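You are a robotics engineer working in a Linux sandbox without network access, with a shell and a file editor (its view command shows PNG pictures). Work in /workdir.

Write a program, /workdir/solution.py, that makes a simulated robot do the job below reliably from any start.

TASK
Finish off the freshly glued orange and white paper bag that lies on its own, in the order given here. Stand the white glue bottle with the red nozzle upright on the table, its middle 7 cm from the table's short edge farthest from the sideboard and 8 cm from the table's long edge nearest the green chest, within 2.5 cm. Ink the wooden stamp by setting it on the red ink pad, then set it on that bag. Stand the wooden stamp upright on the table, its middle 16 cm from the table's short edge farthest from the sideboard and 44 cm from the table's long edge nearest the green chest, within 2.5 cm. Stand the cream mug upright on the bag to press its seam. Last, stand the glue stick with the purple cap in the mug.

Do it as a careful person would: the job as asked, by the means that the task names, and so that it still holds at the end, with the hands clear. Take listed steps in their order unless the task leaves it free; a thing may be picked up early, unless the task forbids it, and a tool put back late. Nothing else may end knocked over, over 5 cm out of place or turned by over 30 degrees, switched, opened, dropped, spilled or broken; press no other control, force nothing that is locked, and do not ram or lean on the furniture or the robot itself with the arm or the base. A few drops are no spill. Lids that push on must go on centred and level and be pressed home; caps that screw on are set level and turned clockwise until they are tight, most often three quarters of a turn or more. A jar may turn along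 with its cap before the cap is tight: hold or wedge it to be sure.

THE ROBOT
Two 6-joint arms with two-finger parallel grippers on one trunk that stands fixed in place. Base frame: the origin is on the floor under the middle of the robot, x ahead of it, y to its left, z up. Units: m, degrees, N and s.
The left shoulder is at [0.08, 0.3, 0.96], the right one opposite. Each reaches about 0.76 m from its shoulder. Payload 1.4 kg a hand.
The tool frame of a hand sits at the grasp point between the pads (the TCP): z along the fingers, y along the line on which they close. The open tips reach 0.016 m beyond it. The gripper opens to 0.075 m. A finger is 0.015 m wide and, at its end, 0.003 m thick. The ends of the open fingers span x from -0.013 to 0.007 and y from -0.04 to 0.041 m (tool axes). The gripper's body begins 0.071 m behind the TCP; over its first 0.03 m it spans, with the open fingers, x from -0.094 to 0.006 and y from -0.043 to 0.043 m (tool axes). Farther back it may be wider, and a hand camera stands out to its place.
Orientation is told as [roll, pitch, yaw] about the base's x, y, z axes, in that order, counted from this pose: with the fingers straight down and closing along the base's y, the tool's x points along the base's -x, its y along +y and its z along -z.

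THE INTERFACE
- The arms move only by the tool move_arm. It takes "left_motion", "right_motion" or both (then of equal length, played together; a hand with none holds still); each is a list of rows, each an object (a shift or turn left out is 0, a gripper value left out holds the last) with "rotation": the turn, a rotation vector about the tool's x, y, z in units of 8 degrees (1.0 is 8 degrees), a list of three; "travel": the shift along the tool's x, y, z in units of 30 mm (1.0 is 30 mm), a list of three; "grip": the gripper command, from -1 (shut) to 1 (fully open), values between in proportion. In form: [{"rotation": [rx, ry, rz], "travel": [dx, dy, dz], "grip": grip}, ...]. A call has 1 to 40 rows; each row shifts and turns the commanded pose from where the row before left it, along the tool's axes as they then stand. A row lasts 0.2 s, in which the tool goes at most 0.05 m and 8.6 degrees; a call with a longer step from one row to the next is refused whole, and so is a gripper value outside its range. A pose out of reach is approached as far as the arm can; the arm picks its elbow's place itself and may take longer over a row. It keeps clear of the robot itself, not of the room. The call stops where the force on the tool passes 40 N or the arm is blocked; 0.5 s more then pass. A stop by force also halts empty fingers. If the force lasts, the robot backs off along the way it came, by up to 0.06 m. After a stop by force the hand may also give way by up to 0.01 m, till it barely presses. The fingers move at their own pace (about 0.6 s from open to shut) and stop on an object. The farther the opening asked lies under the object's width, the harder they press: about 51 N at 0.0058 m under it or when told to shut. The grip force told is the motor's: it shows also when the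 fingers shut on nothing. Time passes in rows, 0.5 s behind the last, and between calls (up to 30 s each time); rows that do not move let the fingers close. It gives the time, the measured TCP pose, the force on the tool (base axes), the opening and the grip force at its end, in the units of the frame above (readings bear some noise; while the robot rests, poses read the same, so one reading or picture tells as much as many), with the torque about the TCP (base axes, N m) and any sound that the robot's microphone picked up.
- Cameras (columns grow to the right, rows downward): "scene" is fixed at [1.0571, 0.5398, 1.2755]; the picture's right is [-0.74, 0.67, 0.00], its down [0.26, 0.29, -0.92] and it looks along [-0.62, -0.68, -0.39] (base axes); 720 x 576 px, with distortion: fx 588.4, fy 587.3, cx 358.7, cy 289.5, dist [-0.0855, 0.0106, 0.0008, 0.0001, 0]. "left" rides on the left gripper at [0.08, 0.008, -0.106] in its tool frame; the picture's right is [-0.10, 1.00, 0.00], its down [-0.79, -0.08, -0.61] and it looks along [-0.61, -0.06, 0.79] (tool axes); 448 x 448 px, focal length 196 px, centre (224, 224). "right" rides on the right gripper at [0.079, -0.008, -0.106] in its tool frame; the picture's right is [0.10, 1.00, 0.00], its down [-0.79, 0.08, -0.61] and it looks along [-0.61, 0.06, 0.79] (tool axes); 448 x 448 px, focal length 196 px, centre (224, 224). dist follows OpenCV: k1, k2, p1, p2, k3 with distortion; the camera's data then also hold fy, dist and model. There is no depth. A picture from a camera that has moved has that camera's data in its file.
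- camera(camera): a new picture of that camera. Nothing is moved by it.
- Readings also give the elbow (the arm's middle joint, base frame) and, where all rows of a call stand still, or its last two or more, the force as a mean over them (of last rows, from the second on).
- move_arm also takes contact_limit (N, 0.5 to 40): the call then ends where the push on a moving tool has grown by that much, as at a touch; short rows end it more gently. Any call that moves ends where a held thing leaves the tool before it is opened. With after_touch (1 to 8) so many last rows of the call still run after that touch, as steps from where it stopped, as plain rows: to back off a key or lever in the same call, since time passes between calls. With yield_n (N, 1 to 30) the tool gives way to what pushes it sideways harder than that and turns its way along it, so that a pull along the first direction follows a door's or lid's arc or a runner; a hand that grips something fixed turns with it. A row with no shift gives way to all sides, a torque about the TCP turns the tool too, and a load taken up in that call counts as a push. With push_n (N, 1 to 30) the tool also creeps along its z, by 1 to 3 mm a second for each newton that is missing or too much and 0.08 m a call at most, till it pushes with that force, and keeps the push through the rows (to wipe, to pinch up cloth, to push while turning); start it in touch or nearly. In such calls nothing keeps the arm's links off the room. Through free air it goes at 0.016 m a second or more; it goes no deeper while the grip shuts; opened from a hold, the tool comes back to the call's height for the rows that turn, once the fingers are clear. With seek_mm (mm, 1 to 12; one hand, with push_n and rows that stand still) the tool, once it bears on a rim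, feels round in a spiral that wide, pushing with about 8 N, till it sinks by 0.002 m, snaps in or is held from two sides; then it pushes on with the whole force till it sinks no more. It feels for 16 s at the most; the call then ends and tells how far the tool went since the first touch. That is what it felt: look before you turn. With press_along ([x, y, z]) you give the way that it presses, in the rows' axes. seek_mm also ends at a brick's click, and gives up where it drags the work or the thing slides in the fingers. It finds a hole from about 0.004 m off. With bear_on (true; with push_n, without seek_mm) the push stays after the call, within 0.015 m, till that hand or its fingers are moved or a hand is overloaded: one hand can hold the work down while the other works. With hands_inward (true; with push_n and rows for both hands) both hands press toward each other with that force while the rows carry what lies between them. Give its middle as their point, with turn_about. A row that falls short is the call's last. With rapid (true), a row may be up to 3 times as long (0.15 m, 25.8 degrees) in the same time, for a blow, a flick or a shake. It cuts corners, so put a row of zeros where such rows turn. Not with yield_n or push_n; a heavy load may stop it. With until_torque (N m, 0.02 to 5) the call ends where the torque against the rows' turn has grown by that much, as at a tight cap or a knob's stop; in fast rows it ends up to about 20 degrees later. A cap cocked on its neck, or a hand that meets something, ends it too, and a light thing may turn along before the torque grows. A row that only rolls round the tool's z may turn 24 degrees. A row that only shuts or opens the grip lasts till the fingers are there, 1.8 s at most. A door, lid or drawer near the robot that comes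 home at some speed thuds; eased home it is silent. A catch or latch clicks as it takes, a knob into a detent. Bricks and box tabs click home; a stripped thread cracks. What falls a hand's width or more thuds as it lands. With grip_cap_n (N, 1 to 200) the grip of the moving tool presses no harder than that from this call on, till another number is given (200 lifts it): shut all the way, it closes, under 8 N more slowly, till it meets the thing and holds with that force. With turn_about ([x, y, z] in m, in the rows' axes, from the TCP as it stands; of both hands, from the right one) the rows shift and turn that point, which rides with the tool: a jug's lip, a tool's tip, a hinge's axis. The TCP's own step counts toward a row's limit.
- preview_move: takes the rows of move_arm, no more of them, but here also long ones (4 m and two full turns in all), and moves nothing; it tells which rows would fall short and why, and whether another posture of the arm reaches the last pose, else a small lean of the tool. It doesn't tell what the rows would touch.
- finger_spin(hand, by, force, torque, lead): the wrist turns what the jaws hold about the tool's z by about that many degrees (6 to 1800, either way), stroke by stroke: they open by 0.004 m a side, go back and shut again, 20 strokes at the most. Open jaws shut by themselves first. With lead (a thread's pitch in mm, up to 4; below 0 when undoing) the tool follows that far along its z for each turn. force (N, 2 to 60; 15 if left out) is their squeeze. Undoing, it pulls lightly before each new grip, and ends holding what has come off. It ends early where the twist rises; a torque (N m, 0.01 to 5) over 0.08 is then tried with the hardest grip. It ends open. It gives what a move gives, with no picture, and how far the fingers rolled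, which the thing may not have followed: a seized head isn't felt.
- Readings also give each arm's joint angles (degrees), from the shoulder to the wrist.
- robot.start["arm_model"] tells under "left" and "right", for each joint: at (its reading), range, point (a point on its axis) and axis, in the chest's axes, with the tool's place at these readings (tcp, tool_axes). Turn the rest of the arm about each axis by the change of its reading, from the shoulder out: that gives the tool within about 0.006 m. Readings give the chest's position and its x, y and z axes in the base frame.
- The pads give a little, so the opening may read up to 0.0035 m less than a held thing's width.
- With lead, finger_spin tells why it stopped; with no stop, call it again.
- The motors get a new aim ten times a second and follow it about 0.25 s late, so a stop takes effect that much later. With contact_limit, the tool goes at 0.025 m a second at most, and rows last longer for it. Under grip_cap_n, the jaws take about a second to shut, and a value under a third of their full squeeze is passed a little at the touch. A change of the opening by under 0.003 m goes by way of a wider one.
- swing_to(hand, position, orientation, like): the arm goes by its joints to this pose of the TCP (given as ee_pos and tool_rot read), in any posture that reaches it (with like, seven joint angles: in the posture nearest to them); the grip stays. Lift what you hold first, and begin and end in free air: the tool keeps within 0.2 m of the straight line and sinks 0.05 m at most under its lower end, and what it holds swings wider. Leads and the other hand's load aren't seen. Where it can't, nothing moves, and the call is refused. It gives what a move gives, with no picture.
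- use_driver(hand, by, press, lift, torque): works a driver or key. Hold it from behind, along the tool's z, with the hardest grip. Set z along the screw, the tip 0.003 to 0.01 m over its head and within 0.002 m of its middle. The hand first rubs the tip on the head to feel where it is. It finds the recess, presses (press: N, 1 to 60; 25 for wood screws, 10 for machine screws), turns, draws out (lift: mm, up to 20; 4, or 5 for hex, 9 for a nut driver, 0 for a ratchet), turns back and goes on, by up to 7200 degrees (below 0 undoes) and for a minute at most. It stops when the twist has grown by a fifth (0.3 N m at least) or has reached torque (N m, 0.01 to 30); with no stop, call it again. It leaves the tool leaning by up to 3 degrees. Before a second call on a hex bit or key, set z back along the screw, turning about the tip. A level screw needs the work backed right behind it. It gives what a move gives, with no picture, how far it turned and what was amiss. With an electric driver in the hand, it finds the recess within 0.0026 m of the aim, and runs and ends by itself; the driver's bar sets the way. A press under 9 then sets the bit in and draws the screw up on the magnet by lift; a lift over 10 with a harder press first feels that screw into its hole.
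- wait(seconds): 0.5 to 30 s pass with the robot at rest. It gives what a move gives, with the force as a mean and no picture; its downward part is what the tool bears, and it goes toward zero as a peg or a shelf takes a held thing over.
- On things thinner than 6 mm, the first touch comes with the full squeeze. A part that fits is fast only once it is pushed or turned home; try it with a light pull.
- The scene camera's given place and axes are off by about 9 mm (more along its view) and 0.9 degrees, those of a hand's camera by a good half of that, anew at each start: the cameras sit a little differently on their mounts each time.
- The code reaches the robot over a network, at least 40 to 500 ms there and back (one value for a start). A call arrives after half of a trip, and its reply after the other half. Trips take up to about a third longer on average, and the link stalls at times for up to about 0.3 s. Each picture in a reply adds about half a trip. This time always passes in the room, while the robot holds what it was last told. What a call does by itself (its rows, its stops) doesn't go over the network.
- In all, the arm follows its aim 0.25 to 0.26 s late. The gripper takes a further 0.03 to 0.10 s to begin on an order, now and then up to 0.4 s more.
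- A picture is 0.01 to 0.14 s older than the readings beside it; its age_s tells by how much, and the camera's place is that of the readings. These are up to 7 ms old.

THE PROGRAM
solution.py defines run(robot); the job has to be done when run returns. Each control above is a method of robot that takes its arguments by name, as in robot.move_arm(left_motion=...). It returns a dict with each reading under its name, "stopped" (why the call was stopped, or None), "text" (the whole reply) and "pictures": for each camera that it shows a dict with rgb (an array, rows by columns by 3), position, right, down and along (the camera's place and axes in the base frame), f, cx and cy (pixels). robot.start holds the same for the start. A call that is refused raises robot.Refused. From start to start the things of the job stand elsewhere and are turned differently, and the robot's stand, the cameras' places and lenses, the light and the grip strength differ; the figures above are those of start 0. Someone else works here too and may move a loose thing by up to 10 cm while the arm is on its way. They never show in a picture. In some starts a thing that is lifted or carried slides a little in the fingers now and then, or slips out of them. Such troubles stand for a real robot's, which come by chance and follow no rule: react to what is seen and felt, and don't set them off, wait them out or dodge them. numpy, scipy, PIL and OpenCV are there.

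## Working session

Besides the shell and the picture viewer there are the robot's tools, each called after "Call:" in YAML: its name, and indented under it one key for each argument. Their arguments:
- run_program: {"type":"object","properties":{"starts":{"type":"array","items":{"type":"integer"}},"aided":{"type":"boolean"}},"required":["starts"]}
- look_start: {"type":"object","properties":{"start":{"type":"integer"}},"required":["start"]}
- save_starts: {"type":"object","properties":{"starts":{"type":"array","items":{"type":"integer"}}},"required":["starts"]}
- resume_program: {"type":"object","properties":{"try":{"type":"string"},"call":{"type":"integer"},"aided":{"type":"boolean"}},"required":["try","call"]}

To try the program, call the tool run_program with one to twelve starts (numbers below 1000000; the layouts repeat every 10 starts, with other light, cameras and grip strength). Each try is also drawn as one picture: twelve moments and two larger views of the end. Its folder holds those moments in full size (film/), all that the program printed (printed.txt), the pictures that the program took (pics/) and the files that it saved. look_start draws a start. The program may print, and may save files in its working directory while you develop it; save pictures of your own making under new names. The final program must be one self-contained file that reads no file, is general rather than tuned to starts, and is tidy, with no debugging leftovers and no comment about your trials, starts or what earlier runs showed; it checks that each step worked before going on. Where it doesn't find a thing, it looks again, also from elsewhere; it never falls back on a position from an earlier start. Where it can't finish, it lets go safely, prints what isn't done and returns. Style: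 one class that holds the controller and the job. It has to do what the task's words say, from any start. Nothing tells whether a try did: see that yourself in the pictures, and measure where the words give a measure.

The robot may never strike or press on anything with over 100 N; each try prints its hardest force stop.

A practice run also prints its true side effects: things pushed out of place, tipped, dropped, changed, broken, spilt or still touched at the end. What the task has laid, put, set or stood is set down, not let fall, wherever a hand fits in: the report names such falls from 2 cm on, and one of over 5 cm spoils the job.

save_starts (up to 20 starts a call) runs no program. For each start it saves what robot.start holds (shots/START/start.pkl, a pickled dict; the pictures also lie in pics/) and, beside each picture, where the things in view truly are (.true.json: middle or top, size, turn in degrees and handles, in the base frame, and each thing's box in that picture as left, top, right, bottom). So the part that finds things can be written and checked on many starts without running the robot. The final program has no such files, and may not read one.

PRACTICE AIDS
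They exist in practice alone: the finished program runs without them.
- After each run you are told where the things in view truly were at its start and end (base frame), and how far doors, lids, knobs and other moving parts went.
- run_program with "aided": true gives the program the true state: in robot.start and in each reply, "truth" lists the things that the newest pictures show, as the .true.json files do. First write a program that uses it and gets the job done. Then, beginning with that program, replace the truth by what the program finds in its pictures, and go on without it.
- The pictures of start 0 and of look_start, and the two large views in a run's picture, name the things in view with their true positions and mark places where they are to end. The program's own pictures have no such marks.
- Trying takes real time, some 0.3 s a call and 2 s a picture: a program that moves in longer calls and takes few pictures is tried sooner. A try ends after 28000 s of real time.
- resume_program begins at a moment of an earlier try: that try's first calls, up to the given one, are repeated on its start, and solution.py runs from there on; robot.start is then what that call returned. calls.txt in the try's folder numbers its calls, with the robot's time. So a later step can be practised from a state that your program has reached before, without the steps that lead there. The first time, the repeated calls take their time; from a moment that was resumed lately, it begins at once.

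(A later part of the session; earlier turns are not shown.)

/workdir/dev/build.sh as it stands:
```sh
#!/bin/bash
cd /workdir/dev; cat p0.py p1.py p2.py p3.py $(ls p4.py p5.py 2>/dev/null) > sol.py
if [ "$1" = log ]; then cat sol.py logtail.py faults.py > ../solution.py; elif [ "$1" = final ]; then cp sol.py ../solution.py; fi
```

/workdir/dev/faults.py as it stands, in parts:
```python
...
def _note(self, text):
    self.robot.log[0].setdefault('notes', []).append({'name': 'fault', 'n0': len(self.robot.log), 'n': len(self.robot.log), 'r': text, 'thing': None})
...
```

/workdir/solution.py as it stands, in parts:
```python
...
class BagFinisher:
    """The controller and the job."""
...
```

```bash
cd /workdir/dev && cat p5.py
```

```text
    # ------------------------------------------------------------------ moving

    def send(self, arm, rows, **options):
        """Plays the rows; False if they were stopped or the load is gone."""
        loaded = arm.load
        for first in range(0, len(rows), 40):
            self.reading.update(self.robot.move_arm(**{arm.hand + "_motion": rows[first:first + 40]}, **options))
            stopped = self.reading["stopped"]
            if stopped:
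                arm.command = self.read_pose(arm.hand)
            if loaded:
                self.feel_load(arm, afresh=stopped)
            if stopped or arm.load is not loaded:
                return False
        return True

    def feel_load(self, arm, afresh=False):
        """Keeps the load's pose with the hand, and notes it as missing once the fingers have shut on nothing."""
        if afresh:
            self.reading.update(self.robot.wait(seconds=0.5))
        thing = arm.load
        thing.pose = self.tool(arm) @ np.linalg.inv(arm.grasp)
        if self.opening(arm) < max(0.0012, arm.hold.width - 0.02):
            self.lose_load(arm)

    @staticmethod
    def lose_load(arm):
        arm.load.held, arm.load.missing, arm.load = False, True, None

    @staticmethod
    def row(arm, command):
        step, arm.command = np.linalg.inv(arm.command) @ command, command
        return {"travel": (step[:3, 3] / 0.03).tolist(),
                "rotation": (Rotation.from_matrix(step[:3, :3]).as_rotvec(degrees=True) / 8).tolist()}

    def steer(self, arm, commands, pace):
        """Leads the arm's aim through these poses, by up to pace a row."""
        rows, last = [], None
        legs = [self.line(start, end, pace / 3, 0.04) for start, end in zip([arm.command, *commands], commands)]
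        for command in np.concatenate(legs):
            change = self.difference(command, arm.command)
            if np.linalg.norm(change[:3]) > pace or np.linalg.norm(change[3:]) > 0.13:
                rows.append(self.row(arm, last))
            last = command
        return self.send(arm, rows + [self.row(arm, last)])

    def joint_state(self, arm):
        """The joints' angles as read, how far their aim leads them, and how far friction holds them back."""
        read = self.read_pose(arm.hand)
        angles, aims = self.solve(arm, np.array([read, arm.command]))[0]
        return angles, aims - angles, self.friction(arm, read)

    @staticmethod
    def friction(arm, pose):
        return FRICTION + STRETCH_FRICTION * np.linalg.norm(pose[:2, 3] - arm.base[:2])

    def follow(self, arm, path, pace, boost=1):
        """Moves the true tool along the path, with each joint's aim ahead by what friction and the load take."""
        angles, lead, friction = self.joint_state(arm)
        droop = lead - np.clip(lead, -friction, friction) if arm.load else 0
        aims = []
        for pose in path:
            step = self.solve(arm, self.as_read(arm, pose))[0] - angles
            short = boost * np.sign(step) * self.friction(arm, pose) + droop - lead
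            lead = lead + short * (1 - np.exp(-np.abs(step) / np.where(short * step > 0, 0.004, 0.15)))
            angles = angles + step
            aims.append(np.clip(angles + lead, arm.limits[:, 0] + 0.005, arm.limits[:, 1] - 0.005))
        return self.steer(arm, self.chain(arm, np.array(aims))[2], pace)

    def move_to(self, arm, pose, tolerance, pace=0.015):
        """Moves the tool straight to pose and corrects what the soft joints leave; False if it is held up."""
        before, boost = np.zeros(3), 1
        for _ in range(6):
            shift, turn = np.split(self.difference(pose, self.tool(arm)), 2)
            distance = np.linalg.norm(shift)
            if distance < tolerance and np.linalg.norm(turn) < 12 * tolerance:
                break
            remaining, before = shift @ before / (before @ before + 1e-9), shift
            if remaining < -0.3:
                boost *= 0.4
            lead = ((arm.command - self.read_pose(arm.hand))[:3, 3] @ shift - 0.02 * max(shift[2], 0)) / distance
            strained = lead > 0.003 + 0.036 * np.linalg.norm(pose[:2, 3] - arm.base[:2])
            if strained and remaining > 0.85 and distance > 0.008:
                return False
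            if not self.follow(arm, self.line(self.tool(arm), pose), pace, boost):
                return False
        return True

    def withdraw(self, arm, shift):
        """Moves the tool straight by shift, or as much of it as the arm reaches."""
        path = self.line(self.tool(arm), self.shifted(self.tool(arm), shift))
        reachable = np.cumprod(self.solve(arm, path)[1] > 0.01) > 0
        if reachable.any():
            self.move_to(arm, path[reachable][-1], 0.009, 0.02)

    def set_jaws(self, arm, opening, **options):
        self.send(arm, [{"grip": float(np.clip(2 * opening / FULL_OPENING - 1, -1, 1))}, {}], **options)

    def travel(self, arm, pose):
        """Takes the empty hand to pose by a free path, rising first if there is none."""
        for _ in range(2):
            path = self.route(arm, self.tool(arm), pose, self.opening(arm))
            if path is not None and self.follow(arm, path, 0.04):
                shift, turn = np.split(self.difference(arm.command, self.read_pose(arm.hand)), 2)
                if np.linalg.norm(shift) > 0.022 or np.linalg.norm(turn) > 0.06:
                    arm.command = self.read_pose(arm.hand)  # a row that falls short shifts the robot's aim untold
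                return True
            self.withdraw(arm, 0.05 * UP - 0.02 * self.tool(arm)[:3, 2])
        return False

    def park(self, *arms):
        for arm in arms:
            side = np.sign(arm.base[1])
            pose = self.pose((0.26, 0.5 * side, 1.02), (0, 0, 0.7 * side)) @ self.pose(turn=(0, np.pi - 0.3, 0))
            if np.linalg.norm(self.tool(arm)[:3, 3] - pose[:3, 3]) > 0.04:
                self.travel(arm, pose)

    def other(self, arm):
        return self.arms[HANDS[1 - HANDS.index(arm.hand)]]

    # ------------------------------------------------------------------ looking

    def look_at(self, target, eye, arms):
        """A list with a picture of target from near eye, by the hand that gets there best; empty if none does."""
        options = [(*self.viewpoint(arm, np.array(target), np.array(eye)), arm) for arm in arms]
        pose, cost, arm = min(options, key=lambda option: option[1])
        if np.isinf(cost):
            return []
        self.park(self.other(arm))
        return [self.take_view(arm.hand)] if self.travel(arm, pose) else []

    def look_around(self, point, arms=None):
        """Like look_at, for a point on the table and from some new side."""
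        target = np.r_[point[:2], TABLE_TOP + 0.02]
        offset = self.random.normal(size=3) * (0.04, 0.07, 0) + (-0.06 - 0.5 * max(point[0] - 0.5, 0), 0, 0.29)
        return self.look_at(target, target + offset, arms or self.arms.values())

    def observe(self, arm):
        return [self.take_view(arm.hand), self.take_view("scene")]

    def recognise(self, thing, views, effort=0):
        """Searches the views for a missing thing, the wider the more effort; returns the likeliest pose."""
        pose, quality = self.search(thing, views, 0.17 + 0.01 * effort ** 2)
        moved = np.linalg.norm((pose - thing.pose)[:3, 3]) if quality and thing.pose is not None else 0.2
        if quality > thing.sure * (STILL_THERE if moved < 0.008 else 1 - 0.025 * effort * (moved < 0.17)):
            thing.pose, thing.missing = pose, False
        return pose

    def find(self, thing, views=()):
        """Finds the thing in the views, or else by looking again: at the best hint and elsewhere by turns."""
        hint, looks, points = self.recognise(thing, views) if views else thing.pose, [], []
        for effort in range(9):
            if not thing.missing:
                break
            if hint is None or effort % 3 == 2:
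                reachable = np.linalg.norm(GRID[..., :2], axis=-1) < 0.75
                spots = self.random.choice(GRID[self.within(thing, 0.1 + 0.03 * effort) & reachable], 6)
                points.append(max(spots, key=lambda spot: min((np.linalg.norm(spot - p) for p in points), default=0)))
            else:
                points.append(self.apply(hint, thing.middle)[0])
            looks = looks[-1:] + self.look_around(points[-1])
            hint = self.recognise(thing, looks + [self.take_view("scene")], effort)

    def missing(self):
        return [thing for thing in self.things.values() if thing.missing]

    def find_all(self, views):
        """Finds the cloth and every thing afresh; False as soon as one is not to be found."""
        self.map_cloth(views)
        for thing in self.things.values():
            thing.pose, thing.missing = None, True
        for thing in self.things.values():
            self.find(thing, views)
            if thing.missing:
                return False
        return True

    def find_missing(self):
        for thing in self.missing():
            self.find(thing)

    def find_with_load(self, arm):
        """Looks for what is missing from a little higher up, without tilting the load."""
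        views = []
        for rise in (0, 0.04, 0.04):
            if arm.load and self.missing():
                self.withdraw(arm, rise * UP)
                views = views[::2] + self.observe(arm)
                for thing in self.missing():
                    self.recognise(thing, views)

    def survey(self):
        """Looks over all that the arms reach, calibrates on the pictures and finds the things and the table."""
        self.scenes = [self.make_view("scene", self.robot.start["pictures"]["scene"])]
        views = [self.make_view(hand, self.robot.start["pictures"][hand]) for hand in HANDS]
        for _ in range(3):
            for arm in self.uncalibrated() or self.arms.values():
                side = np.array([1, np.sign(arm.base[1]), 1])
                for target, eye in SURVEY:
                    views += self.look_at(side * (*target, TABLE_TOP), side * eye, [arm])
            self.park(*self.arms.values())
            scene = self.take_view("scene")
            self.calibrate(views)
            if not self.uncalibrated() and self.find_all(views + [scene]):
                break
        else:
            raise RuntimeError("I cannot match the cameras' pictures" if self.uncalibrated()
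                               else f"I cannot find the {self.missing()[0].name}")
        views.append(scene)
        bag = self.things["bag"].pose[:3, 3]
        for _ in range(5):
            self.table = self.find_table(views, bag)
            if self.table is not None:
                return self.map_clutter()
            views += self.look_around(bag + self.random.normal(size=3) * 0.12)
        raise RuntimeError("I cannot find the table's edges")

    def uncalibrated(self):
        return [arm for arm in self.arms.values() if sum(view.arm is arm for view in self.matched) < 2]

    def track(self, thing, views):
        """Notes whether a resting thing is missing from its place, which a close hand picture also corrects.

        False if the views do not show that place.
        """
        views = [view for view in views if self.shows(view, thing, thing.pose)]
        pose, quality = self.fit_resting(thing, thing.pose, views, turn=0.025)
        if quality is None:
            return False
        for shift in NEAR_MISSES if 0.75 * thing.sure < quality < 0.85 else ():
            rival, agreement = self.fit_resting(thing, self.shifted(thing.pose, shift), views, turn=0.025)
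            if (agreement or 0) > 1.1 * quality:
                pose, quality = rival, agreement
        thing.missing = quality < STILL_THERE * thing.sure or np.linalg.norm((pose - thing.pose)[:3, 3]) > 0.016
        if not thing.missing and any(view.arm and np.linalg.norm((view.pose - pose)[:3, 3]) < 0.35 for view in views):
            thing.pose = pose
        return True

    def review(self, views, spared=()):
        """Tracks all resting things but the spared ones; False if one of them has just gone missing."""
        resting = [thing for thing in self.things.values() if not (thing.held or thing.missing or thing.name in spared)]
        for thing in resting:
            self.track(thing, views)
        return not any(thing.missing for thing in resting)

    def inspect(self):
        """Takes the hands out of the way and makes sure of where everything is."""
        self.park(*self.arms.values())
        views = [self.take_view("scene")]
        for thing in self.things.values():
            if not self.track(thing, views) and not thing.flat:
                thing.missing = True
        self.find_missing()

    def check_load(self, arm, views):
        """Measures how the thing sits between the fingers.

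        The more it seems to have swung, the better it must fit. The hand camera alone is a poor judge of that.
        """
        thing, tool, seat = arm.load, views[0].origin, np.linalg.inv(arm.grasp)
        best, quality = self.fit(thing, tool @ seat, views, FIRM_SPREAD, frame=tool)
        quality, witnessed = quality or 0, all(self.shows(view, thing, best) for view in views)
        for count, (swing, slide) in enumerate(LOAD_GUESSES):
            if quality < (0.45 if not witnessed else 0.87 if count < 4 else 0.67):
                start = self.shifted(tool, -slide * UP) @ self.pose(turn=(0, swing, 0)) @ seat
                pose = self.fit(thing, start, views, LOAD_SPREAD, 0.012, tool)[0]
                pose, agreement = self.fit(thing, pose, views, LOAD_SPREAD, 0.006, tool)
                doubt = 1.02 + min(0.6 * np.linalg.norm(self.difference(pose, tool @ seat)[3:]), 0.16)
                if (agreement or 0) / doubt > quality:
                    best, quality = pose, agreement / doubt
        if quality > 0.65 * thing.sure:
            arm.grasp = np.linalg.inv(best) @ tool
        self.feel_load(arm, afresh=quality < thing.sure)

    # ------------------------------------------------------------------ picking and placing

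    def still_fits(self, pick, planned):
        """Whether the thing is still about where the pick was planned for, and the way to it is still free."""
        thing, arm = pick.thing, pick.arm
        target = thing.pose @ pick.grasp
        change, path = self.difference(target, planned), self.line(self.tool(arm), target)
        gaps = self.clearance(arm, path, pick.hold.opening, self.obstacles(thing.name), thing, thing.pose)
        return (not thing.missing and np.linalg.norm(change[:3]) < 0.012 and np.linalg.norm(change[3:]) < 0.2
                and np.isfinite(self.risk(arm, path, gaps + 0.003, 0.005)).all())

    def approach(self, pick):
        """Brings the open fingers round the thing, looking on the way; False if that fails."""
        thing, arm = pick.thing, pick.arm
        planned = thing.pose @ pick.grasp
        self.park(self.other(arm))
        self.set_jaws(arm, pick.hold.opening)
        if not self.travel(arm, self.shifted(planned, pick.shift)):
            return False
        undisturbed = self.review(self.observe(arm))
        for share, tolerance in ((0.4, 0.005), (0, 0.003)):
            target = self.shifted(thing.pose @ pick.grasp, share * pick.shift)
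            if not (undisturbed and self.still_fits(pick, planned) and self.move_to(arm, target, tolerance)):
                break
            self.track(thing, [self.take_view(arm.hand)] if share else self.observe(arm))
        else:
            if self.still_fits(pick, planned) and self.move_to(arm, thing.pose @ pick.grasp, 0.003):
                return True
        gone = (planned[:3, 3] + pick.shift - self.tool(arm)[:3, 3]) @ pick.shift / STANDOFF ** 2
        self.withdraw(arm, max(gone, 0) * pick.shift)
        return False

    def pick_up(self, pick):
        """Picks the thing up as planned; False if it has moved or did not come along."""
        thing, arm, hold = pick.thing, pick.arm, pick.hold
        if not self.approach(pick):
            return False
        self.set_jaws(arm, 0, grip_cap_n=hold.force)
        grasp = np.linalg.inv(thing.pose) @ self.tool(arm)
        centring = (np.linalg.inv(grasp) @ pick.grasp)[:3, 3] * (0, 1, 0)  # the jaws push the thing to their middle
        arm.load, arm.hold, arm.grasp, thing.held = thing, hold, grasp @ self.pose(centring), True
        if self.opening(arm) > hold.width + hold.play:
            self.lose_load(arm)
        else:
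            self.feel_load(arm)
        if not arm.load:
            self.set_jaws(arm, hold.opening)
            self.withdraw(arm, pick.shift)
            return False
        self.withdraw(arm, LIFT * UP)
        if arm.load:
            self.check_load(arm, self.observe(arm))
        if not arm.load:
            self.clear_hand(arm)
        return arm.load is not None

    def clear_hand(self, arm):
        """Takes the hand up and away from a thing that has slipped out of it."""
        self.withdraw(arm, 0.06 * UP - 0.04 * self.tool(arm)[:3, 2])
        self.set_jaws(arm, FULL_OPENING)

    def line_up(self, arm, aim, placing, height, spared):
        """Holds the load at height over its place and looks; False if the placing no longer fits."""
        grasp, point = arm.grasp, aim().point
        if not self.move_to(arm, self.shifted(placing.pose @ grasp, height * UP), 0.005):
            return False
        views = self.observe(arm)
        self.check_load(arm, views)
        undisturbed, goal = self.review(views, spared), aim()
        placing.pose = self.shifted(placing.pose, goal.point - point)
        return (arm.load and undisturbed and len(goal.poses) and np.linalg.norm(goal.point - point) < 0.012
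                and np.linalg.norm(self.difference(arm.grasp, grasp)[3:]) < 0.15)

    def carry(self, arm, aim):
        """Brings the load to just over the goal that aim() gives; the placing, or None if it cannot."""
        thing, sought = arm.load, []
        for _ in range(5):
            goal, start = aim(), self.tool(arm)
            paths = ((placing, self.carry_route(thing, arm, arm.grasp, start, placing.pose, goal))
                     for placing in self.placings(thing, arm, arm.hold, arm.grasp, thing.pose, goal)[:8])
            placing, path = next((pair for pair in paths if pair[1] is not None), (None, None))
            if path is None:
                return None
            looks = (self.line_up(arm, aim, placing, height, sought) for height in goal.looks)
            if self.follow(arm, path, 0.025) and all(looks):
                return placing
            if arm.load:
                self.withdraw(arm, max(goal.hover + placing.pose[2, 3] - thing.pose[2, 3], 0) * UP)
            sought += [other.name for other in self.missing() if other.name != goal.support]
            self.find_with_load(arm)
            if not arm.load:
                break
        return None

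    def set_down(self, arm, placing):
        """Lowers the load until it bears on its place, lets go and takes the hand away; False if it is lost."""
        thing = arm.load
        self.move_to(arm, self.shifted(placing.pose @ arm.grasp, 0.005 * UP), 0.003, 0.01)
        fingers = self.tool(arm)[:3, 2]
        down = fingers[2] * fingers * (1, 1, 0) - UP  # slanted, since the soft wrist would skid the load forward
        for push, aimed in enumerate(thing.pose[2, 3] - 0.006 * np.arange(6)):
            height = thing.pose[2, 3]
            if not arm.load or height - aimed > 0.005 + 1.5 * max(height - placing.pose[2, 3], 0):
                break
            self.follow(arm, [self.shifted(self.tool(arm), 0.006 * down)], 0.005, 0.5 ** push)
        if not arm.load:
            return False
        thing.held, arm.load = False, None
        thing.pose = self.shifted(placing.pose, (thing.pose - placing.pose)[:3, 3] * (1, 1, 0))
        self.set_jaws(arm, arm.hold.width + placing.release)
        self.withdraw(arm, placing.shift)
        return True

    def put_aside(self, arm):
        """Sets a load that cannot go to its goal on free cloth, or else straight down; False if it is lost."""
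        thing = arm.load
        for rest, spot in itertools.product(range(len(thing.rests)), self.free_spots(thing)):
            placing = self.carry(arm, partial(self.make_goal, thing, spot, rest=rest))
            if placing or not arm.load:
                return bool(placing) and self.set_down(arm, placing)
        return self.put_straight_down(arm)

    def put_straight_down(self, arm):
        thing = arm.load
        below = self.shifted(thing.pose, (TABLE_TOP - self.apply(thing.pose, thing.surface)[:, 2].min()) * UP)
        return self.set_down(arm, Record(pose=below, shift=STANDOFF * UP, release=0.03))

    def deliver(self, arm, aim):
        """Empties the hand and looks at the result; True if the load was set on the goal that aim() gives."""
        placing = self.carry(arm, aim)
        delivered = bool(placing) and self.set_down(arm, placing)
        if not delivered and not (arm.load and self.put_aside(arm)):
            self.clear_hand(arm)
        self.review(self.observe(arm))
        return delivered

    # ------------------------------------------------------------------ the job

    def on_the_table(self, thing, place):
        return self.make_goal(thing, self.apply(self.table, np.array([*place, 0]))[0])

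    def on_the_pad(self, stamp):
        pad = self.things["ink pad"].pose
        askew = np.radians(np.arange(-50, 51, 10))
        turns = np.arctan2(pad[1, 0], pad[0, 0]) + np.r_[askew, askew + np.pi]
        return self.make_goal(stamp, pad[:3, 3], turns, 2.5 * np.r_[askew, askew] ** 2, "ink pad")

    def on_the_bag(self, thing):
        return self.make_goal(thing, self.things["bag"].pose[:3, 3], support="bag")

    def in_the_mug(self, stick):
        floor = self.things["mug"].pose[:3, 3] + MUG_FLOOR * UP
        return self.make_goal(stick, floor, support="mug", looks=(0.112, 0.102), release=0.014)

    def list_steps(self):
        """The job's steps in their order.

        A thing has to be set within tolerance of its goal and lean of upright, and to stay within limit.
        """
        def step(text, name, tolerance, limit, aim, *details, lean=0.26):
            thing = self.things[name]
            return Record(text=text, thing=thing, tolerance=tolerance, limit=limit, lean=lean,
                          aim=partial(aim, thing, *details), done=False, tries=0)

        return [
            step("stand the glue bottle at its place", "glue bottle", 0.011, 0.017, self.on_the_table, BOTTLE_PLACE),
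            step("ink the stamp", "stamp", 0.013, 0.019, self.on_the_pad),
            step("stamp the bag", "stamp", 0.027, 0.027, self.on_the_bag),
            step("stand the stamp at its place", "stamp", 0.011, 0.017, self.on_the_table, STAMP_PLACE),
            step("stand the mug on the bag", "mug", 0.012, 0.025, self.on_the_bag),
            step("stand the glue stick in the mug", "glue stick", 0.03, 0.034, self.in_the_mug, lean=0.6)]

    def holds(self, step, distance):
        """Whether the step's thing stands within distance of its goal."""
        pose = step.thing.pose
        offset = (self.apply(pose, step.thing.key)[0] - step.aim().point)[:2]
        return pose[2, 2] > np.cos(step.lean) and np.linalg.norm(offset) < distance

    def attempt(self, step):
        """One pick and place toward the step; True if it is then seen to have set the thing on its goal."""
        needed = [self.things[name] for name in (step.thing.name, step.aim().support) if name]
        for thing in needed:
            if thing.missing:
                raise RuntimeError(f"I cannot find the {thing.name}")
        if step.aim().support == "mug" and self.holds(step, step.tolerance):
            return True
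        pick, delivered = self.plan_next(step.thing, step.aim), False
        if not pick:
            for thing in needed:
                thing.missing = True  # a fresh look may show a way
        elif not self.pick_up(pick):
            self.failed_grasps.append(pick.tool)
        else:
            delivered = self.deliver(pick.arm, pick.aside or step.aim) and not pick.aside
        self.find_missing()
        return delivered and not step.thing.missing and self.holds(step, step.tolerance)

    def revise(self, steps):
        """Takes up again each step whose result is still needed but no longer holds."""
        bottle, inking, stamping, stamp, mug, stick = steps
        for step in (bottle, stamp, mug, stick) + (inking,) * (not stamping.done):
            if step.done and not self.holds(step, step.limit):
                step.thing.missing = True  # a second look comes before anything is undone
                self.find(step.thing)
                step.done = self.holds(step, step.limit)
        stick.done = stick.done and mug.done
        for step in (bottle, stamp, mug, stick):
            step.thing.placed = step.done

    def work(self, steps):
        """Attempts the first open step until a last look finds them all done."""
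        while step := next((step for step in steps if not step.done), None):
            step.tries += 1
            if step.tries > MOST_TRIES:
                raise RuntimeError(f"I cannot get the {step.thing.name} to its place")
            step.done = self.attempt(step)
            if all(step.done for step in steps):
                self.inspect()
            self.revise(steps)

    def leave(self):
        """Sets down whatever is still held and takes both hands out of the way."""
        for arm in self.arms.values():
            if arm.load:
                self.put_straight_down(arm)
        self.park(*self.arms.values())

    def run(self):
        steps = self.list_steps()
        try:
            self.survey()
            self.work(steps)
            for thing in self.missing():
                print(f"Not checked at the end: the {thing.name}, which I no longer see.")
        except (RuntimeError, ValueError, cv2.error, self.robot.Refused) as trouble:
            print(f"Giving up: {trouble}.")
            print(f"Not done: {'; '.join(step.text for step in steps if not step.done) or 'the last check'}.")
            for arm in self.arms.values():
                arm.command = self.read_pose(arm.hand)
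        self.leave()


def run(robot):
    BagFinisher(robot).run()
```

```bash
cd /workdir/dev && cat p4.py; cat faults.py | head -80
```

```text
    # ------------------------------------------------------------------ planning

    def line(self, start, end, step=0.012, turn=0.1):
        """Evenly spaced poses after start, up to end."""
        change = self.difference(end, start)
        count = int(max(np.linalg.norm(change[:3]) / step, np.linalg.norm(change[3:]) / turn)) + 1
        shares = np.arange(1, count + 1)[:, None] / count
        turns = self.pose(turn=shares * change[3:])[:, :3, :3]
        return self.pose(start[:3, 3] + shares * change[:3], axes=turns @ start[:3, :3])

    def swing(self, arm, start, end):
        """The poses after start, up to end, through which the tool goes if all joints turn evenly."""
        first, last = self.solve(arm, np.array([start, end]))[0]
        count = int(np.abs(last - first).max() / 0.05) + 2
        return np.concatenate([self.chain(arm, np.linspace(first, last, count + 1)[1:-1])[2], [end]])

    def obstacles(self, *spared):
        """A search tree of points on all that stands on the table, except the spared things."""
        points = [self.apply(thing.pose, thing.surface) for thing in self.things.values()
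                  if thing.pose is not None and not thing.held and thing.name not in spared]
        return cKDTree(np.concatenate(points + [self.clutter, BEAM]))

    @staticmethod
    def distance(tree, points):
        return np.minimum(tree.query(points, distance_upper_bound=0.09)[0], 0.09)

    def clearance(self, arm, poses, opening, obstacles, thing=None, places=None, give=0):
        """How far hand and forearm keep from the table, the beam, the obstacles and the thing at its places."""
        centres, radii = self.arm_spheres(arm, poses, opening)
        beam = np.linalg.norm(centres - np.clip(centres, *BEAM), axis=-1)
        gaps = np.minimum(np.minimum(centres[..., 2] - TABLE_TOP, beam), self.distance(obstacles, centres))
        if thing:
            gaps = np.minimum(gaps, self.distance(thing.tree, self.apply(np.linalg.inv(places), centres)) + give)
        return (gaps - radii).min(-1)

    def risk(self, arm, poses, clearance, least_slack=0.035):
        """The cost of tool poses that come near an obstacle or the arm's limits; infinite if they touch."""
        slack = self.solve(arm, poses)[1]
        cost = 2.5 * np.exp(-np.maximum(clearance, 0) / 0.005) + 2 * np.exp(-np.maximum(slack, 0) / 0.1)
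        return np.where((clearance > 0) & (slack > least_slack), cost, np.inf)

    def access(self, arm, poses, opening, obstacles, thing, places, give=0):
        """For tool poses at a thing: the cost of getting the open hand in or out, and the shift that frees it."""
        cost, shifts = np.full(len(poses), np.inf), np.zeros((len(poses), 3))
        places = np.broadcast_to(places, poses.shape)

        def risk(chosen, shift):
            dip = DIP * np.linalg.norm(poses[chosen, :2, 3] - arm.base[:2], axis=1, keepdims=True)
            tools = self.shifted(poses[chosen], shift - np.minimum(dip, shift * UP))
            return self.risk(arm, tools, self.clearance(arm, tools, opening, obstacles, thing, places[chosen], give))

        chosen = np.flatnonzero(self.solve(arm, poses)[1] > 0.035)
        if not len(chosen):
            return cost, shifts
        inmost = risk(chosen, 0)
        chosen, inmost = chosen[np.isfinite(inmost)], inmost[np.isfinite(inmost)]
        for upward in (0.3, 0, 1, 9):
            if not len(chosen):
                break
            way = upward * UP - poses[chosen, :3, 2]
            way *= STANDOFF / np.linalg.norm(way, axis=1, keepdims=True)
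            worst = np.max([inmost] + [risk(chosen, share * way) for share in (0.15, 0.35, 0.6, 1)], 0)
            total = (inmost + worst) / 2
            better = total < cost[chosen] - 0.05
            cost[chosen[better]], shifts[chosen[better]] = total[better], way[better]
            chosen, inmost = chosen[cost[chosen] > inmost + 0.1], inmost[cost[chosen] > inmost + 0.1]
        return cost, shifts

    def grasps(self, thing, hold):
        """Tool poses in the thing's frame that pinch it at this hold with level jaws, and their costs."""
        up = thing.pose[2, :3]
        first = np.arctan2(up[1], up[0]) if hold.step < np.pi / 2 and up[2] < 0.9 else hold.first
        azimuth, lean, back = (grid.ravel() for grid in np.meshgrid(
            first + np.arange(0, 2 * np.pi - 0.01, hold.step), np.radians(hold.leans), hold.backs))
        jaws = np.c_[-np.sin(azimuth), np.cos(azimuth), 0 * azimuth]
        fingers = np.sin(lean)[:, None] * np.cross(jaws, UP) - np.cos(lean)[:, None] * UP
        points = hold.height * UP + hold.radius * jaws - back[:, None] * fingers
        grasps = np.concatenate([self.pose(points, axes=np.stack([np.cross(side, fingers), side, fingers], -1))
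                                 for side in (jaws, -jaws)[:1 + (hold.radius > 0)]])
        grasps = grasps @ self.pose((-PAD_MIDDLE, 0, 0))
        costs = np.resize(hold.cost + 40 * back + 0.8 * np.minimum(lean ** 2, 1), len(grasps))
        usable = (np.abs(grasps[:, :3, 1] @ up) < 0.22) & (grasps[:, :3, 2] @ up < -0.3)
        return grasps[usable], costs[usable]

    def picks(self, thing):
        """The ways to pick the thing up where it is, cheapest first."""
        obstacles, found = self.obstacles(thing.name), []
        for hold in thing.holds:
            grasps, costs = self.grasps(thing, hold)
            tools = thing.pose @ grasps
            for failed in self.failed_grasps:
                costs = costs + 0.5 * np.exp(-(((tools - failed) / (0.3, 0.3, 0.3, 0.02)) ** 2).sum((1, 2)))
            for arm in self.arms.values():
                access, shifts = self.access(arm, tools, hold.opening, obstacles, thing, thing.pose)
                found += [Record(thing=thing, arm=arm, hold=hold, grasp=grasps[i], tool=tools[i], shift=shifts[i],
                                 cost=costs[i] + access[i], aside=None) for i in np.flatnonzero(np.isfinite(access))]
        return sorted(found, key=lambda pick: pick.cost)

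    def load_clearance(self, thing, places, obstacles):
        """How far the thing at these places keeps from the obstacles."""
        points = thing.surface[::len(thing.surface) // 300 + 1]
        return self.distance(obstacles, self.apply(places, points)).min(-1) - 0.003

    def placings(self, thing, arm, hold, grasp, start, goal):
        """The ways to set the thing down with this grasp, cheapest first; it is picked up at start."""
        tools, opening = goal.poses @ grasp, hold.width + goal.release
        hand = self.hand_spheres(opening)
        gap = (self.distance(thing.tree, self.apply(grasp, hand[:, :3])) - hand[:, 3]).min()
        give = max(0.003 - gap, 0) * thing.held  # what is already in the hand does not collide with it
        costs, shifts = self.access(arm, tools, opening, goal.obstacles, thing, goal.poses, give)
        joints = self.solve(arm, tools)[0] - self.solve(arm, start @ grasp)[0]
        costs += goal.costs + 0.08 * np.linalg.norm(joints, axis=1) + 0.5 * (1 + tools[:, 2, 2])
        return [Record(pose=goal.poses[i], shift=shifts[i], cost=costs[i], release=goal.release)
                for i in np.argsort(costs) if np.isfinite(costs[i])]

    def route(self, arm, start, end, opening, thing=None, grasp=None):
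        """A free path of tool poses from start to end, kept low if it carries a thing; None if there is none."""
        obstacles, best = self.obstacles(*[thing.name] if thing else []), (np.inf, None)
        across = np.cross(UP, end[:3, 3] - start[:3, 3])
        across /= np.linalg.norm(across) + 1e-9
        bulges = [aside * across for aside in (0, 0.05, -0.05, 0.11, -0.11)] + [0.035 * UP]
        for rise, bulge in itertools.product((0, 0.03, 0.07, 0.12), bulges):
            detour = 8 * (rise + bulge[2]) + 3 * np.linalg.norm(bulge[:2])
            for by_joints in (False, True):
                if detour + 0.2 * by_joints >= best[0]:
                    continue
                stops = [start, self.shifted(start, rise * UP), self.shifted(end, rise * UP), end]
                across_path = self.swing(arm, *stops[1:3]) if by_joints else self.line(*stops[1:3])
                bow = np.sin(np.linspace(0, np.pi, len(across_path) + 1)[1:, None]) * bulge
                path = np.concatenate([self.line(*stops[:2]), self.shifted(across_path, bow), self.line(*stops[2:])])
                angles = self.solve(arm, np.concatenate([[start], path]))[0]
                if np.abs(np.diff(angles, axis=0)).max() > 0.35:
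                    continue
                gaps = self.clearance(arm, path, opening, obstacles)
                if thing:
                    places = path @ np.linalg.inv(grasp)
                    lowest = self.apply(places, thing.surface[::7])[..., 2].min(-1)
                    gaps = np.min([gaps, self.load_clearance(thing, places, obstacles), lowest - TABLE_TOP], 0)
                ends = np.minimum(*(np.linalg.norm(path[:, :3, 3] - pose[:3, 3], axis=1) for pose in (start, end)))
                risks = self.risk(arm, path, gaps * np.interp(ends, (0.02, 0.06), (0.6, 0.3)), -0.01)
                risks = np.where(ends > 0.005, risks, 0)
                cost = detour + 0.2 * by_joints + 0.6 * risks.max() + risks.mean()
                if cost < best[0]:
                    best = cost, path
        return best[1]

    def carry_route(self, thing, arm, grasp, start, end, goal):
        """The path from the tool pose start to the pose over the thing's place end."""
        return self.route(arm, start, self.shifted(end @ grasp, goal.hover * UP), thing.holds[0].width, thing, grasp)

    def plan(self, thing, goal):
        """The cheapest pick that lets the same hand set the thing on the goal, or None."""
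        options = []
        for pick in self.picks(thing) if len(goal.poses) else []:
            if len(options) >= 5 and pick.cost + 0.4 > sorted(option[0] for option in options)[0]:
                break
            options += [(pick.cost + placing.cost, pick, placing)
                        for placing in self.placings(thing, pick.arm, pick.hold, pick.grasp, thing.pose, goal)[:2]]
        for cost, pick, placing in sorted(options, key=lambda option: option[0])[:40]:
            lifted = self.shifted(pick.tool, LIFT * UP)
            if self.carry_route(thing, pick.arm, pick.grasp, lifted, placing.pose, goal) is not None:
                pick.cost, pick.placing = cost, placing
                return pick
        return None

    def make_goal(self, thing, point, turns=None, costs=0, support=None, rest=0, looks=(0.02,), release=0.03):
        """Poses that rest the thing with its middle over point, in each of the turns about the vertical.

        looks are the heights at which the thing is held for a look, release is how far the jaws open at the end.
        There are no poses while the support is missing.
        """
        turns = np.radians(np.arange(0, 360, 15)) if turns is None else turns
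        poses = self.pose(turn=turns[:, None] * UP) @ thing.rests[rest]
        if rest:
            poses = self.shifted(poses, -self.apply(poses, thing.middle)[:, 0] * (1, 1, 0))
        poses = self.shifted(poses, point)
        inward = self.apply(np.linalg.inv(self.table) @ poses, thing.parts[0].corners)[..., :2].min((1, 2))
        room = np.minimum(self.load_clearance(thing, poses, self.obstacles(thing.name, support)), inward - 0.012)
        usable = (room > 0.001) & (support is None or not self.things[support].missing)
        return Record(poses=poses[usable], costs=(costs + 2 * np.exp(-np.abs(room) / 0.008))[usable], point=point,
                      support=support, looks=looks, hover=max(LIFT, *looks), release=release,
                      obstacles=self.obstacles(thing.name))

    def free_spots(self, thing):
        """Points of bare cloth with room for the thing, the roomiest and handiest first."""
        spots = GRID[::5, ::5].astype(float)
        on_table = self.apply(np.linalg.inv(self.table), spots)[..., :2]
        room = cv2.distanceTransform(np.uint8(self.cloth), cv2.DIST_L2, 5)[::5, ::5] * CELL
        room = np.min([room, self.distance(self.obstacles(thing.name), spots + 0.02 * UP), on_table.min(-1) - 0.01], 0)
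        for name, place in (("glue bottle", BOTTLE_PLACE), ("stamp", STAMP_PLACE)):
            if name != thing.name:
                room = np.minimum(room, np.linalg.norm(on_table - place, axis=-1) - 0.06)
        reach = np.min([np.linalg.norm(spots[..., :2] - arm.base[:2], axis=-1) for arm in self.arms.values()], 0)
        away = np.linalg.norm(spots - self.things["bag"].pose[:3, 3], axis=-1)
        room[away > 0.36] = 0  # farther from the work stand tall things
        merit = np.minimum(room, 0.05) - 0.15 * np.abs(reach - 0.4) - 0.05 * away
        chosen = []
        for spot in spots[room > 0.025][np.argsort(-merit[room > 0.025])]:
            if len(chosen) < 7 and all(np.linalg.norm(spot - other) > 0.05 for other in chosen):
                chosen.append(spot)
        return chosen

    def suppose(self, thing, pose, planner):
        """What the planner gives if the thing is at pose, or is not there at all."""
        actual, thing.pose = thing.pose, pose
        result, thing.pose = planner(), actual
        return result

    def plan_aside(self, thing, onward):
        """A pick that takes the thing to bare cloth, so that the onward planner then finds a way; or None."""
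        if not self.picks(thing):
            return None
        lying = int(np.argmax([abs(rest[2, :3] @ thing.pose[2, :3]) for rest in thing.rests]))
        for rest, spot in itertools.product(sorted({0, lying}), self.free_spots(thing)):
            for turns in np.radians(np.arange(0, 360, 15)).reshape(6 if rest else 1, -1):
                aim = partial(self.make_goal, thing, spot, turns, rest=rest)
                pick = self.plan(thing, aim())
                if pick and self.suppose(thing, pick.placing.pose, onward):
                    pick.aside = aim
                    return pick
        return None

    def plan_next(self, thing, aim):
        """The next pick on the way to the goal: straight there, by way of bare cloth, or of what is in the way."""
        def direct():
            return self.plan(thing, aim())

        def anyhow():
            return direct() or self.plan_aside(thing, direct)

        pick = anyhow()
        others = [other for other in self.things.values() if other is not thing and not (other.flat or other.placed)]
        for other in sorted(others, key=lambda other: np.linalg.norm(other.pose[:3, 3] - thing.pose[:3, 3])):
            if not pick and self.suppose(other, None, anyhow):
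                pick = self.plan_aside(other, anyhow)
        return pick

    def viewpoint(self, arm, target, eye):
        """A reachable tool pose, high over the table, whose camera sees target from near eye; and its cost."""
        eyes = eye + 0.03 * self.random.normal(size=(1500, 3))
        sight = (target - eyes) / np.linalg.norm(target - eyes, axis=1, keepdims=True)
        right = np.cross(sight, self.random.normal(size=eyes.shape))
        right /= np.linalg.norm(right, axis=1, keepdims=True)
        cameras = self.pose(eyes, axes=np.stack([right, np.cross(sight, right), sight], -1))
        tools = cameras @ self.pose(turn=(-0.33, 0, 0)) @ np.linalg.inv(arm.mount)
        angles, slack = self.solve(arm, tools)
        cost = 12 * np.linalg.norm(eyes - eye, axis=1) + 0.25 * np.abs(angles[:, 5]) + 0.5 * (1 + tools[:, 2, 2])
        cost[(slack < 0.15) | (tools[:, 2, 3] < TABLE_TOP + 0.17)] = np.inf
        return tools[cost.argmin()], cost.min()

# ---- development fault injection (not part of the final program)
import os as _os
_start = int(_os.getcwd().rsplit('start', 1)[1]) if 'start' in _os.getcwd() else 0
_rng = np.random.default_rng(_start)
_todo = []
if 1000 <= _start < 3000:
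    _steps = ['stand the glue b', 'ink the stamp', 'stamp the bag', 'stand the stamp ', 'stand the mug on', 'stand the glue s']
    _todo = [('move', _steps[i]) for i in _rng.permutation(6)[:3]] + [('support', _steps[_rng.choice([1, 2, 4, 5])])]
    if _start >= 2000: _todo = [('drop', _steps[[0, _rng.integers(1, 4), 4, 5][_start // 100 % 4]])]
_now = {'step': None, 'carry': False}
def _note(self, text):
    self.robot.log[0].setdefault('notes', []).append({'name': 'fault', 'n0': len(self.robot.log), 'n': len(self.robot.log), 'r': text, 'thing': None})
def _fake_move(self, thing):
    for _ in range(200):
        a, d = _rng.uniform(0, 7), _rng.uniform(0.025, 0.1)
        P = self.displaced(thing.pose, np.array([d * np.cos(a), d * np.sin(a), 0, 0, 0, _rng.uniform(-.3, .3)]))
        others = self.obstacles(thing.name, *(['bag', 'ink pad'] if not thing.flat else []))
        if (self.apply(np.linalg.inv(self.table) @ P, thing.surface)[:, :2].min() > 0.0 and (thing.flat or self.load_clearance(thing, P[None], others)[0] > -0.002)
                and min(np.linalg.norm(P[:2, 3] - arm.base[:2]) for arm in self.arms.values()) < 0.64):
            _note(self, f'belief of {thing.name} shifted {((P - thing.pose)[:2, 3] * 1000).round()}'); thing.pose = P; return
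_attempt, _carry, _follow = BagFinisher.attempt, BagFinisher.carry, BagFinisher.follow
def _attempt2(self, step):
    _now['step'] = step.text[:16]
    if ('move', _now['step']) in _todo:
        _todo.remove(('move', _now['step'])); _fake_move(self, step.thing)
    return _attempt(self, step)
def _carry2(self, arm, aim):
    if ('support', _now['step']) in _todo and aim().support:
        _todo.remove(('support', _now['step'])); _fake_move(self, self.things[aim().support])
    _now['carry'] = True
    return _carry(self, arm, aim)
def _follow2(self, arm, path, pace, boost=1):
    first, _now['carry'] = _now['carry'], False
    if first and ('drop', _now['step']) in _todo:
        _todo.remove(('drop', _now['step'])); k = max(1, int(len(path) * _rng.uniform(0.05, 0.95)))
        _follow(self, arm, path[:k], pace, boost); _note(self, f'drop {arm.load.name} at {k}/{len(path)} z{self.apply(arm.load.pose, arm.load.surface)[:, 2].min():.3f}')
        g = float(np.clip(2 * (arm.hold.width + 0.022) / FULL_OPENING - 1, -1, 1))
        self.robot.move_arm(**{arm.hand + '_motion': [{'grip': g}, {}, {}]})
        self.reading.update(self.robot.move_arm(**{arm.hand + '_motion': [{'grip': -1}, {}]}))
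        self.feel_load(arm, afresh=True)
        return False
    return _follow(self, arm, path, pace, boost)
BagFinisher.attempt, BagFinisher.carry, BagFinisher.follow = _attempt2, _carry2, _follow2
```

```bash
cd /workdir && cat >> dev/faults.py <<'EOF'
_find_all, _tries = BagFinisher.find_all, []
def _find_all2(self, views):
    found = _find_all(self, views)
    _tries.append(found)
    if 3000 <= _start < 3100 and len(_tries) <= 1 + _start % 2:
        _note(self, f'survey {len(_tries)} declared failed (was {found})')
        self.things['mug'].pose, self.things['mug'].missing = None, True
        return False
    return found
BagFinisher.find_all = _find_all2
EOF
dev/build.sh log && python -c "import ast;ast.parse(open('solution.py').read())"
```

```text
(no output)
```

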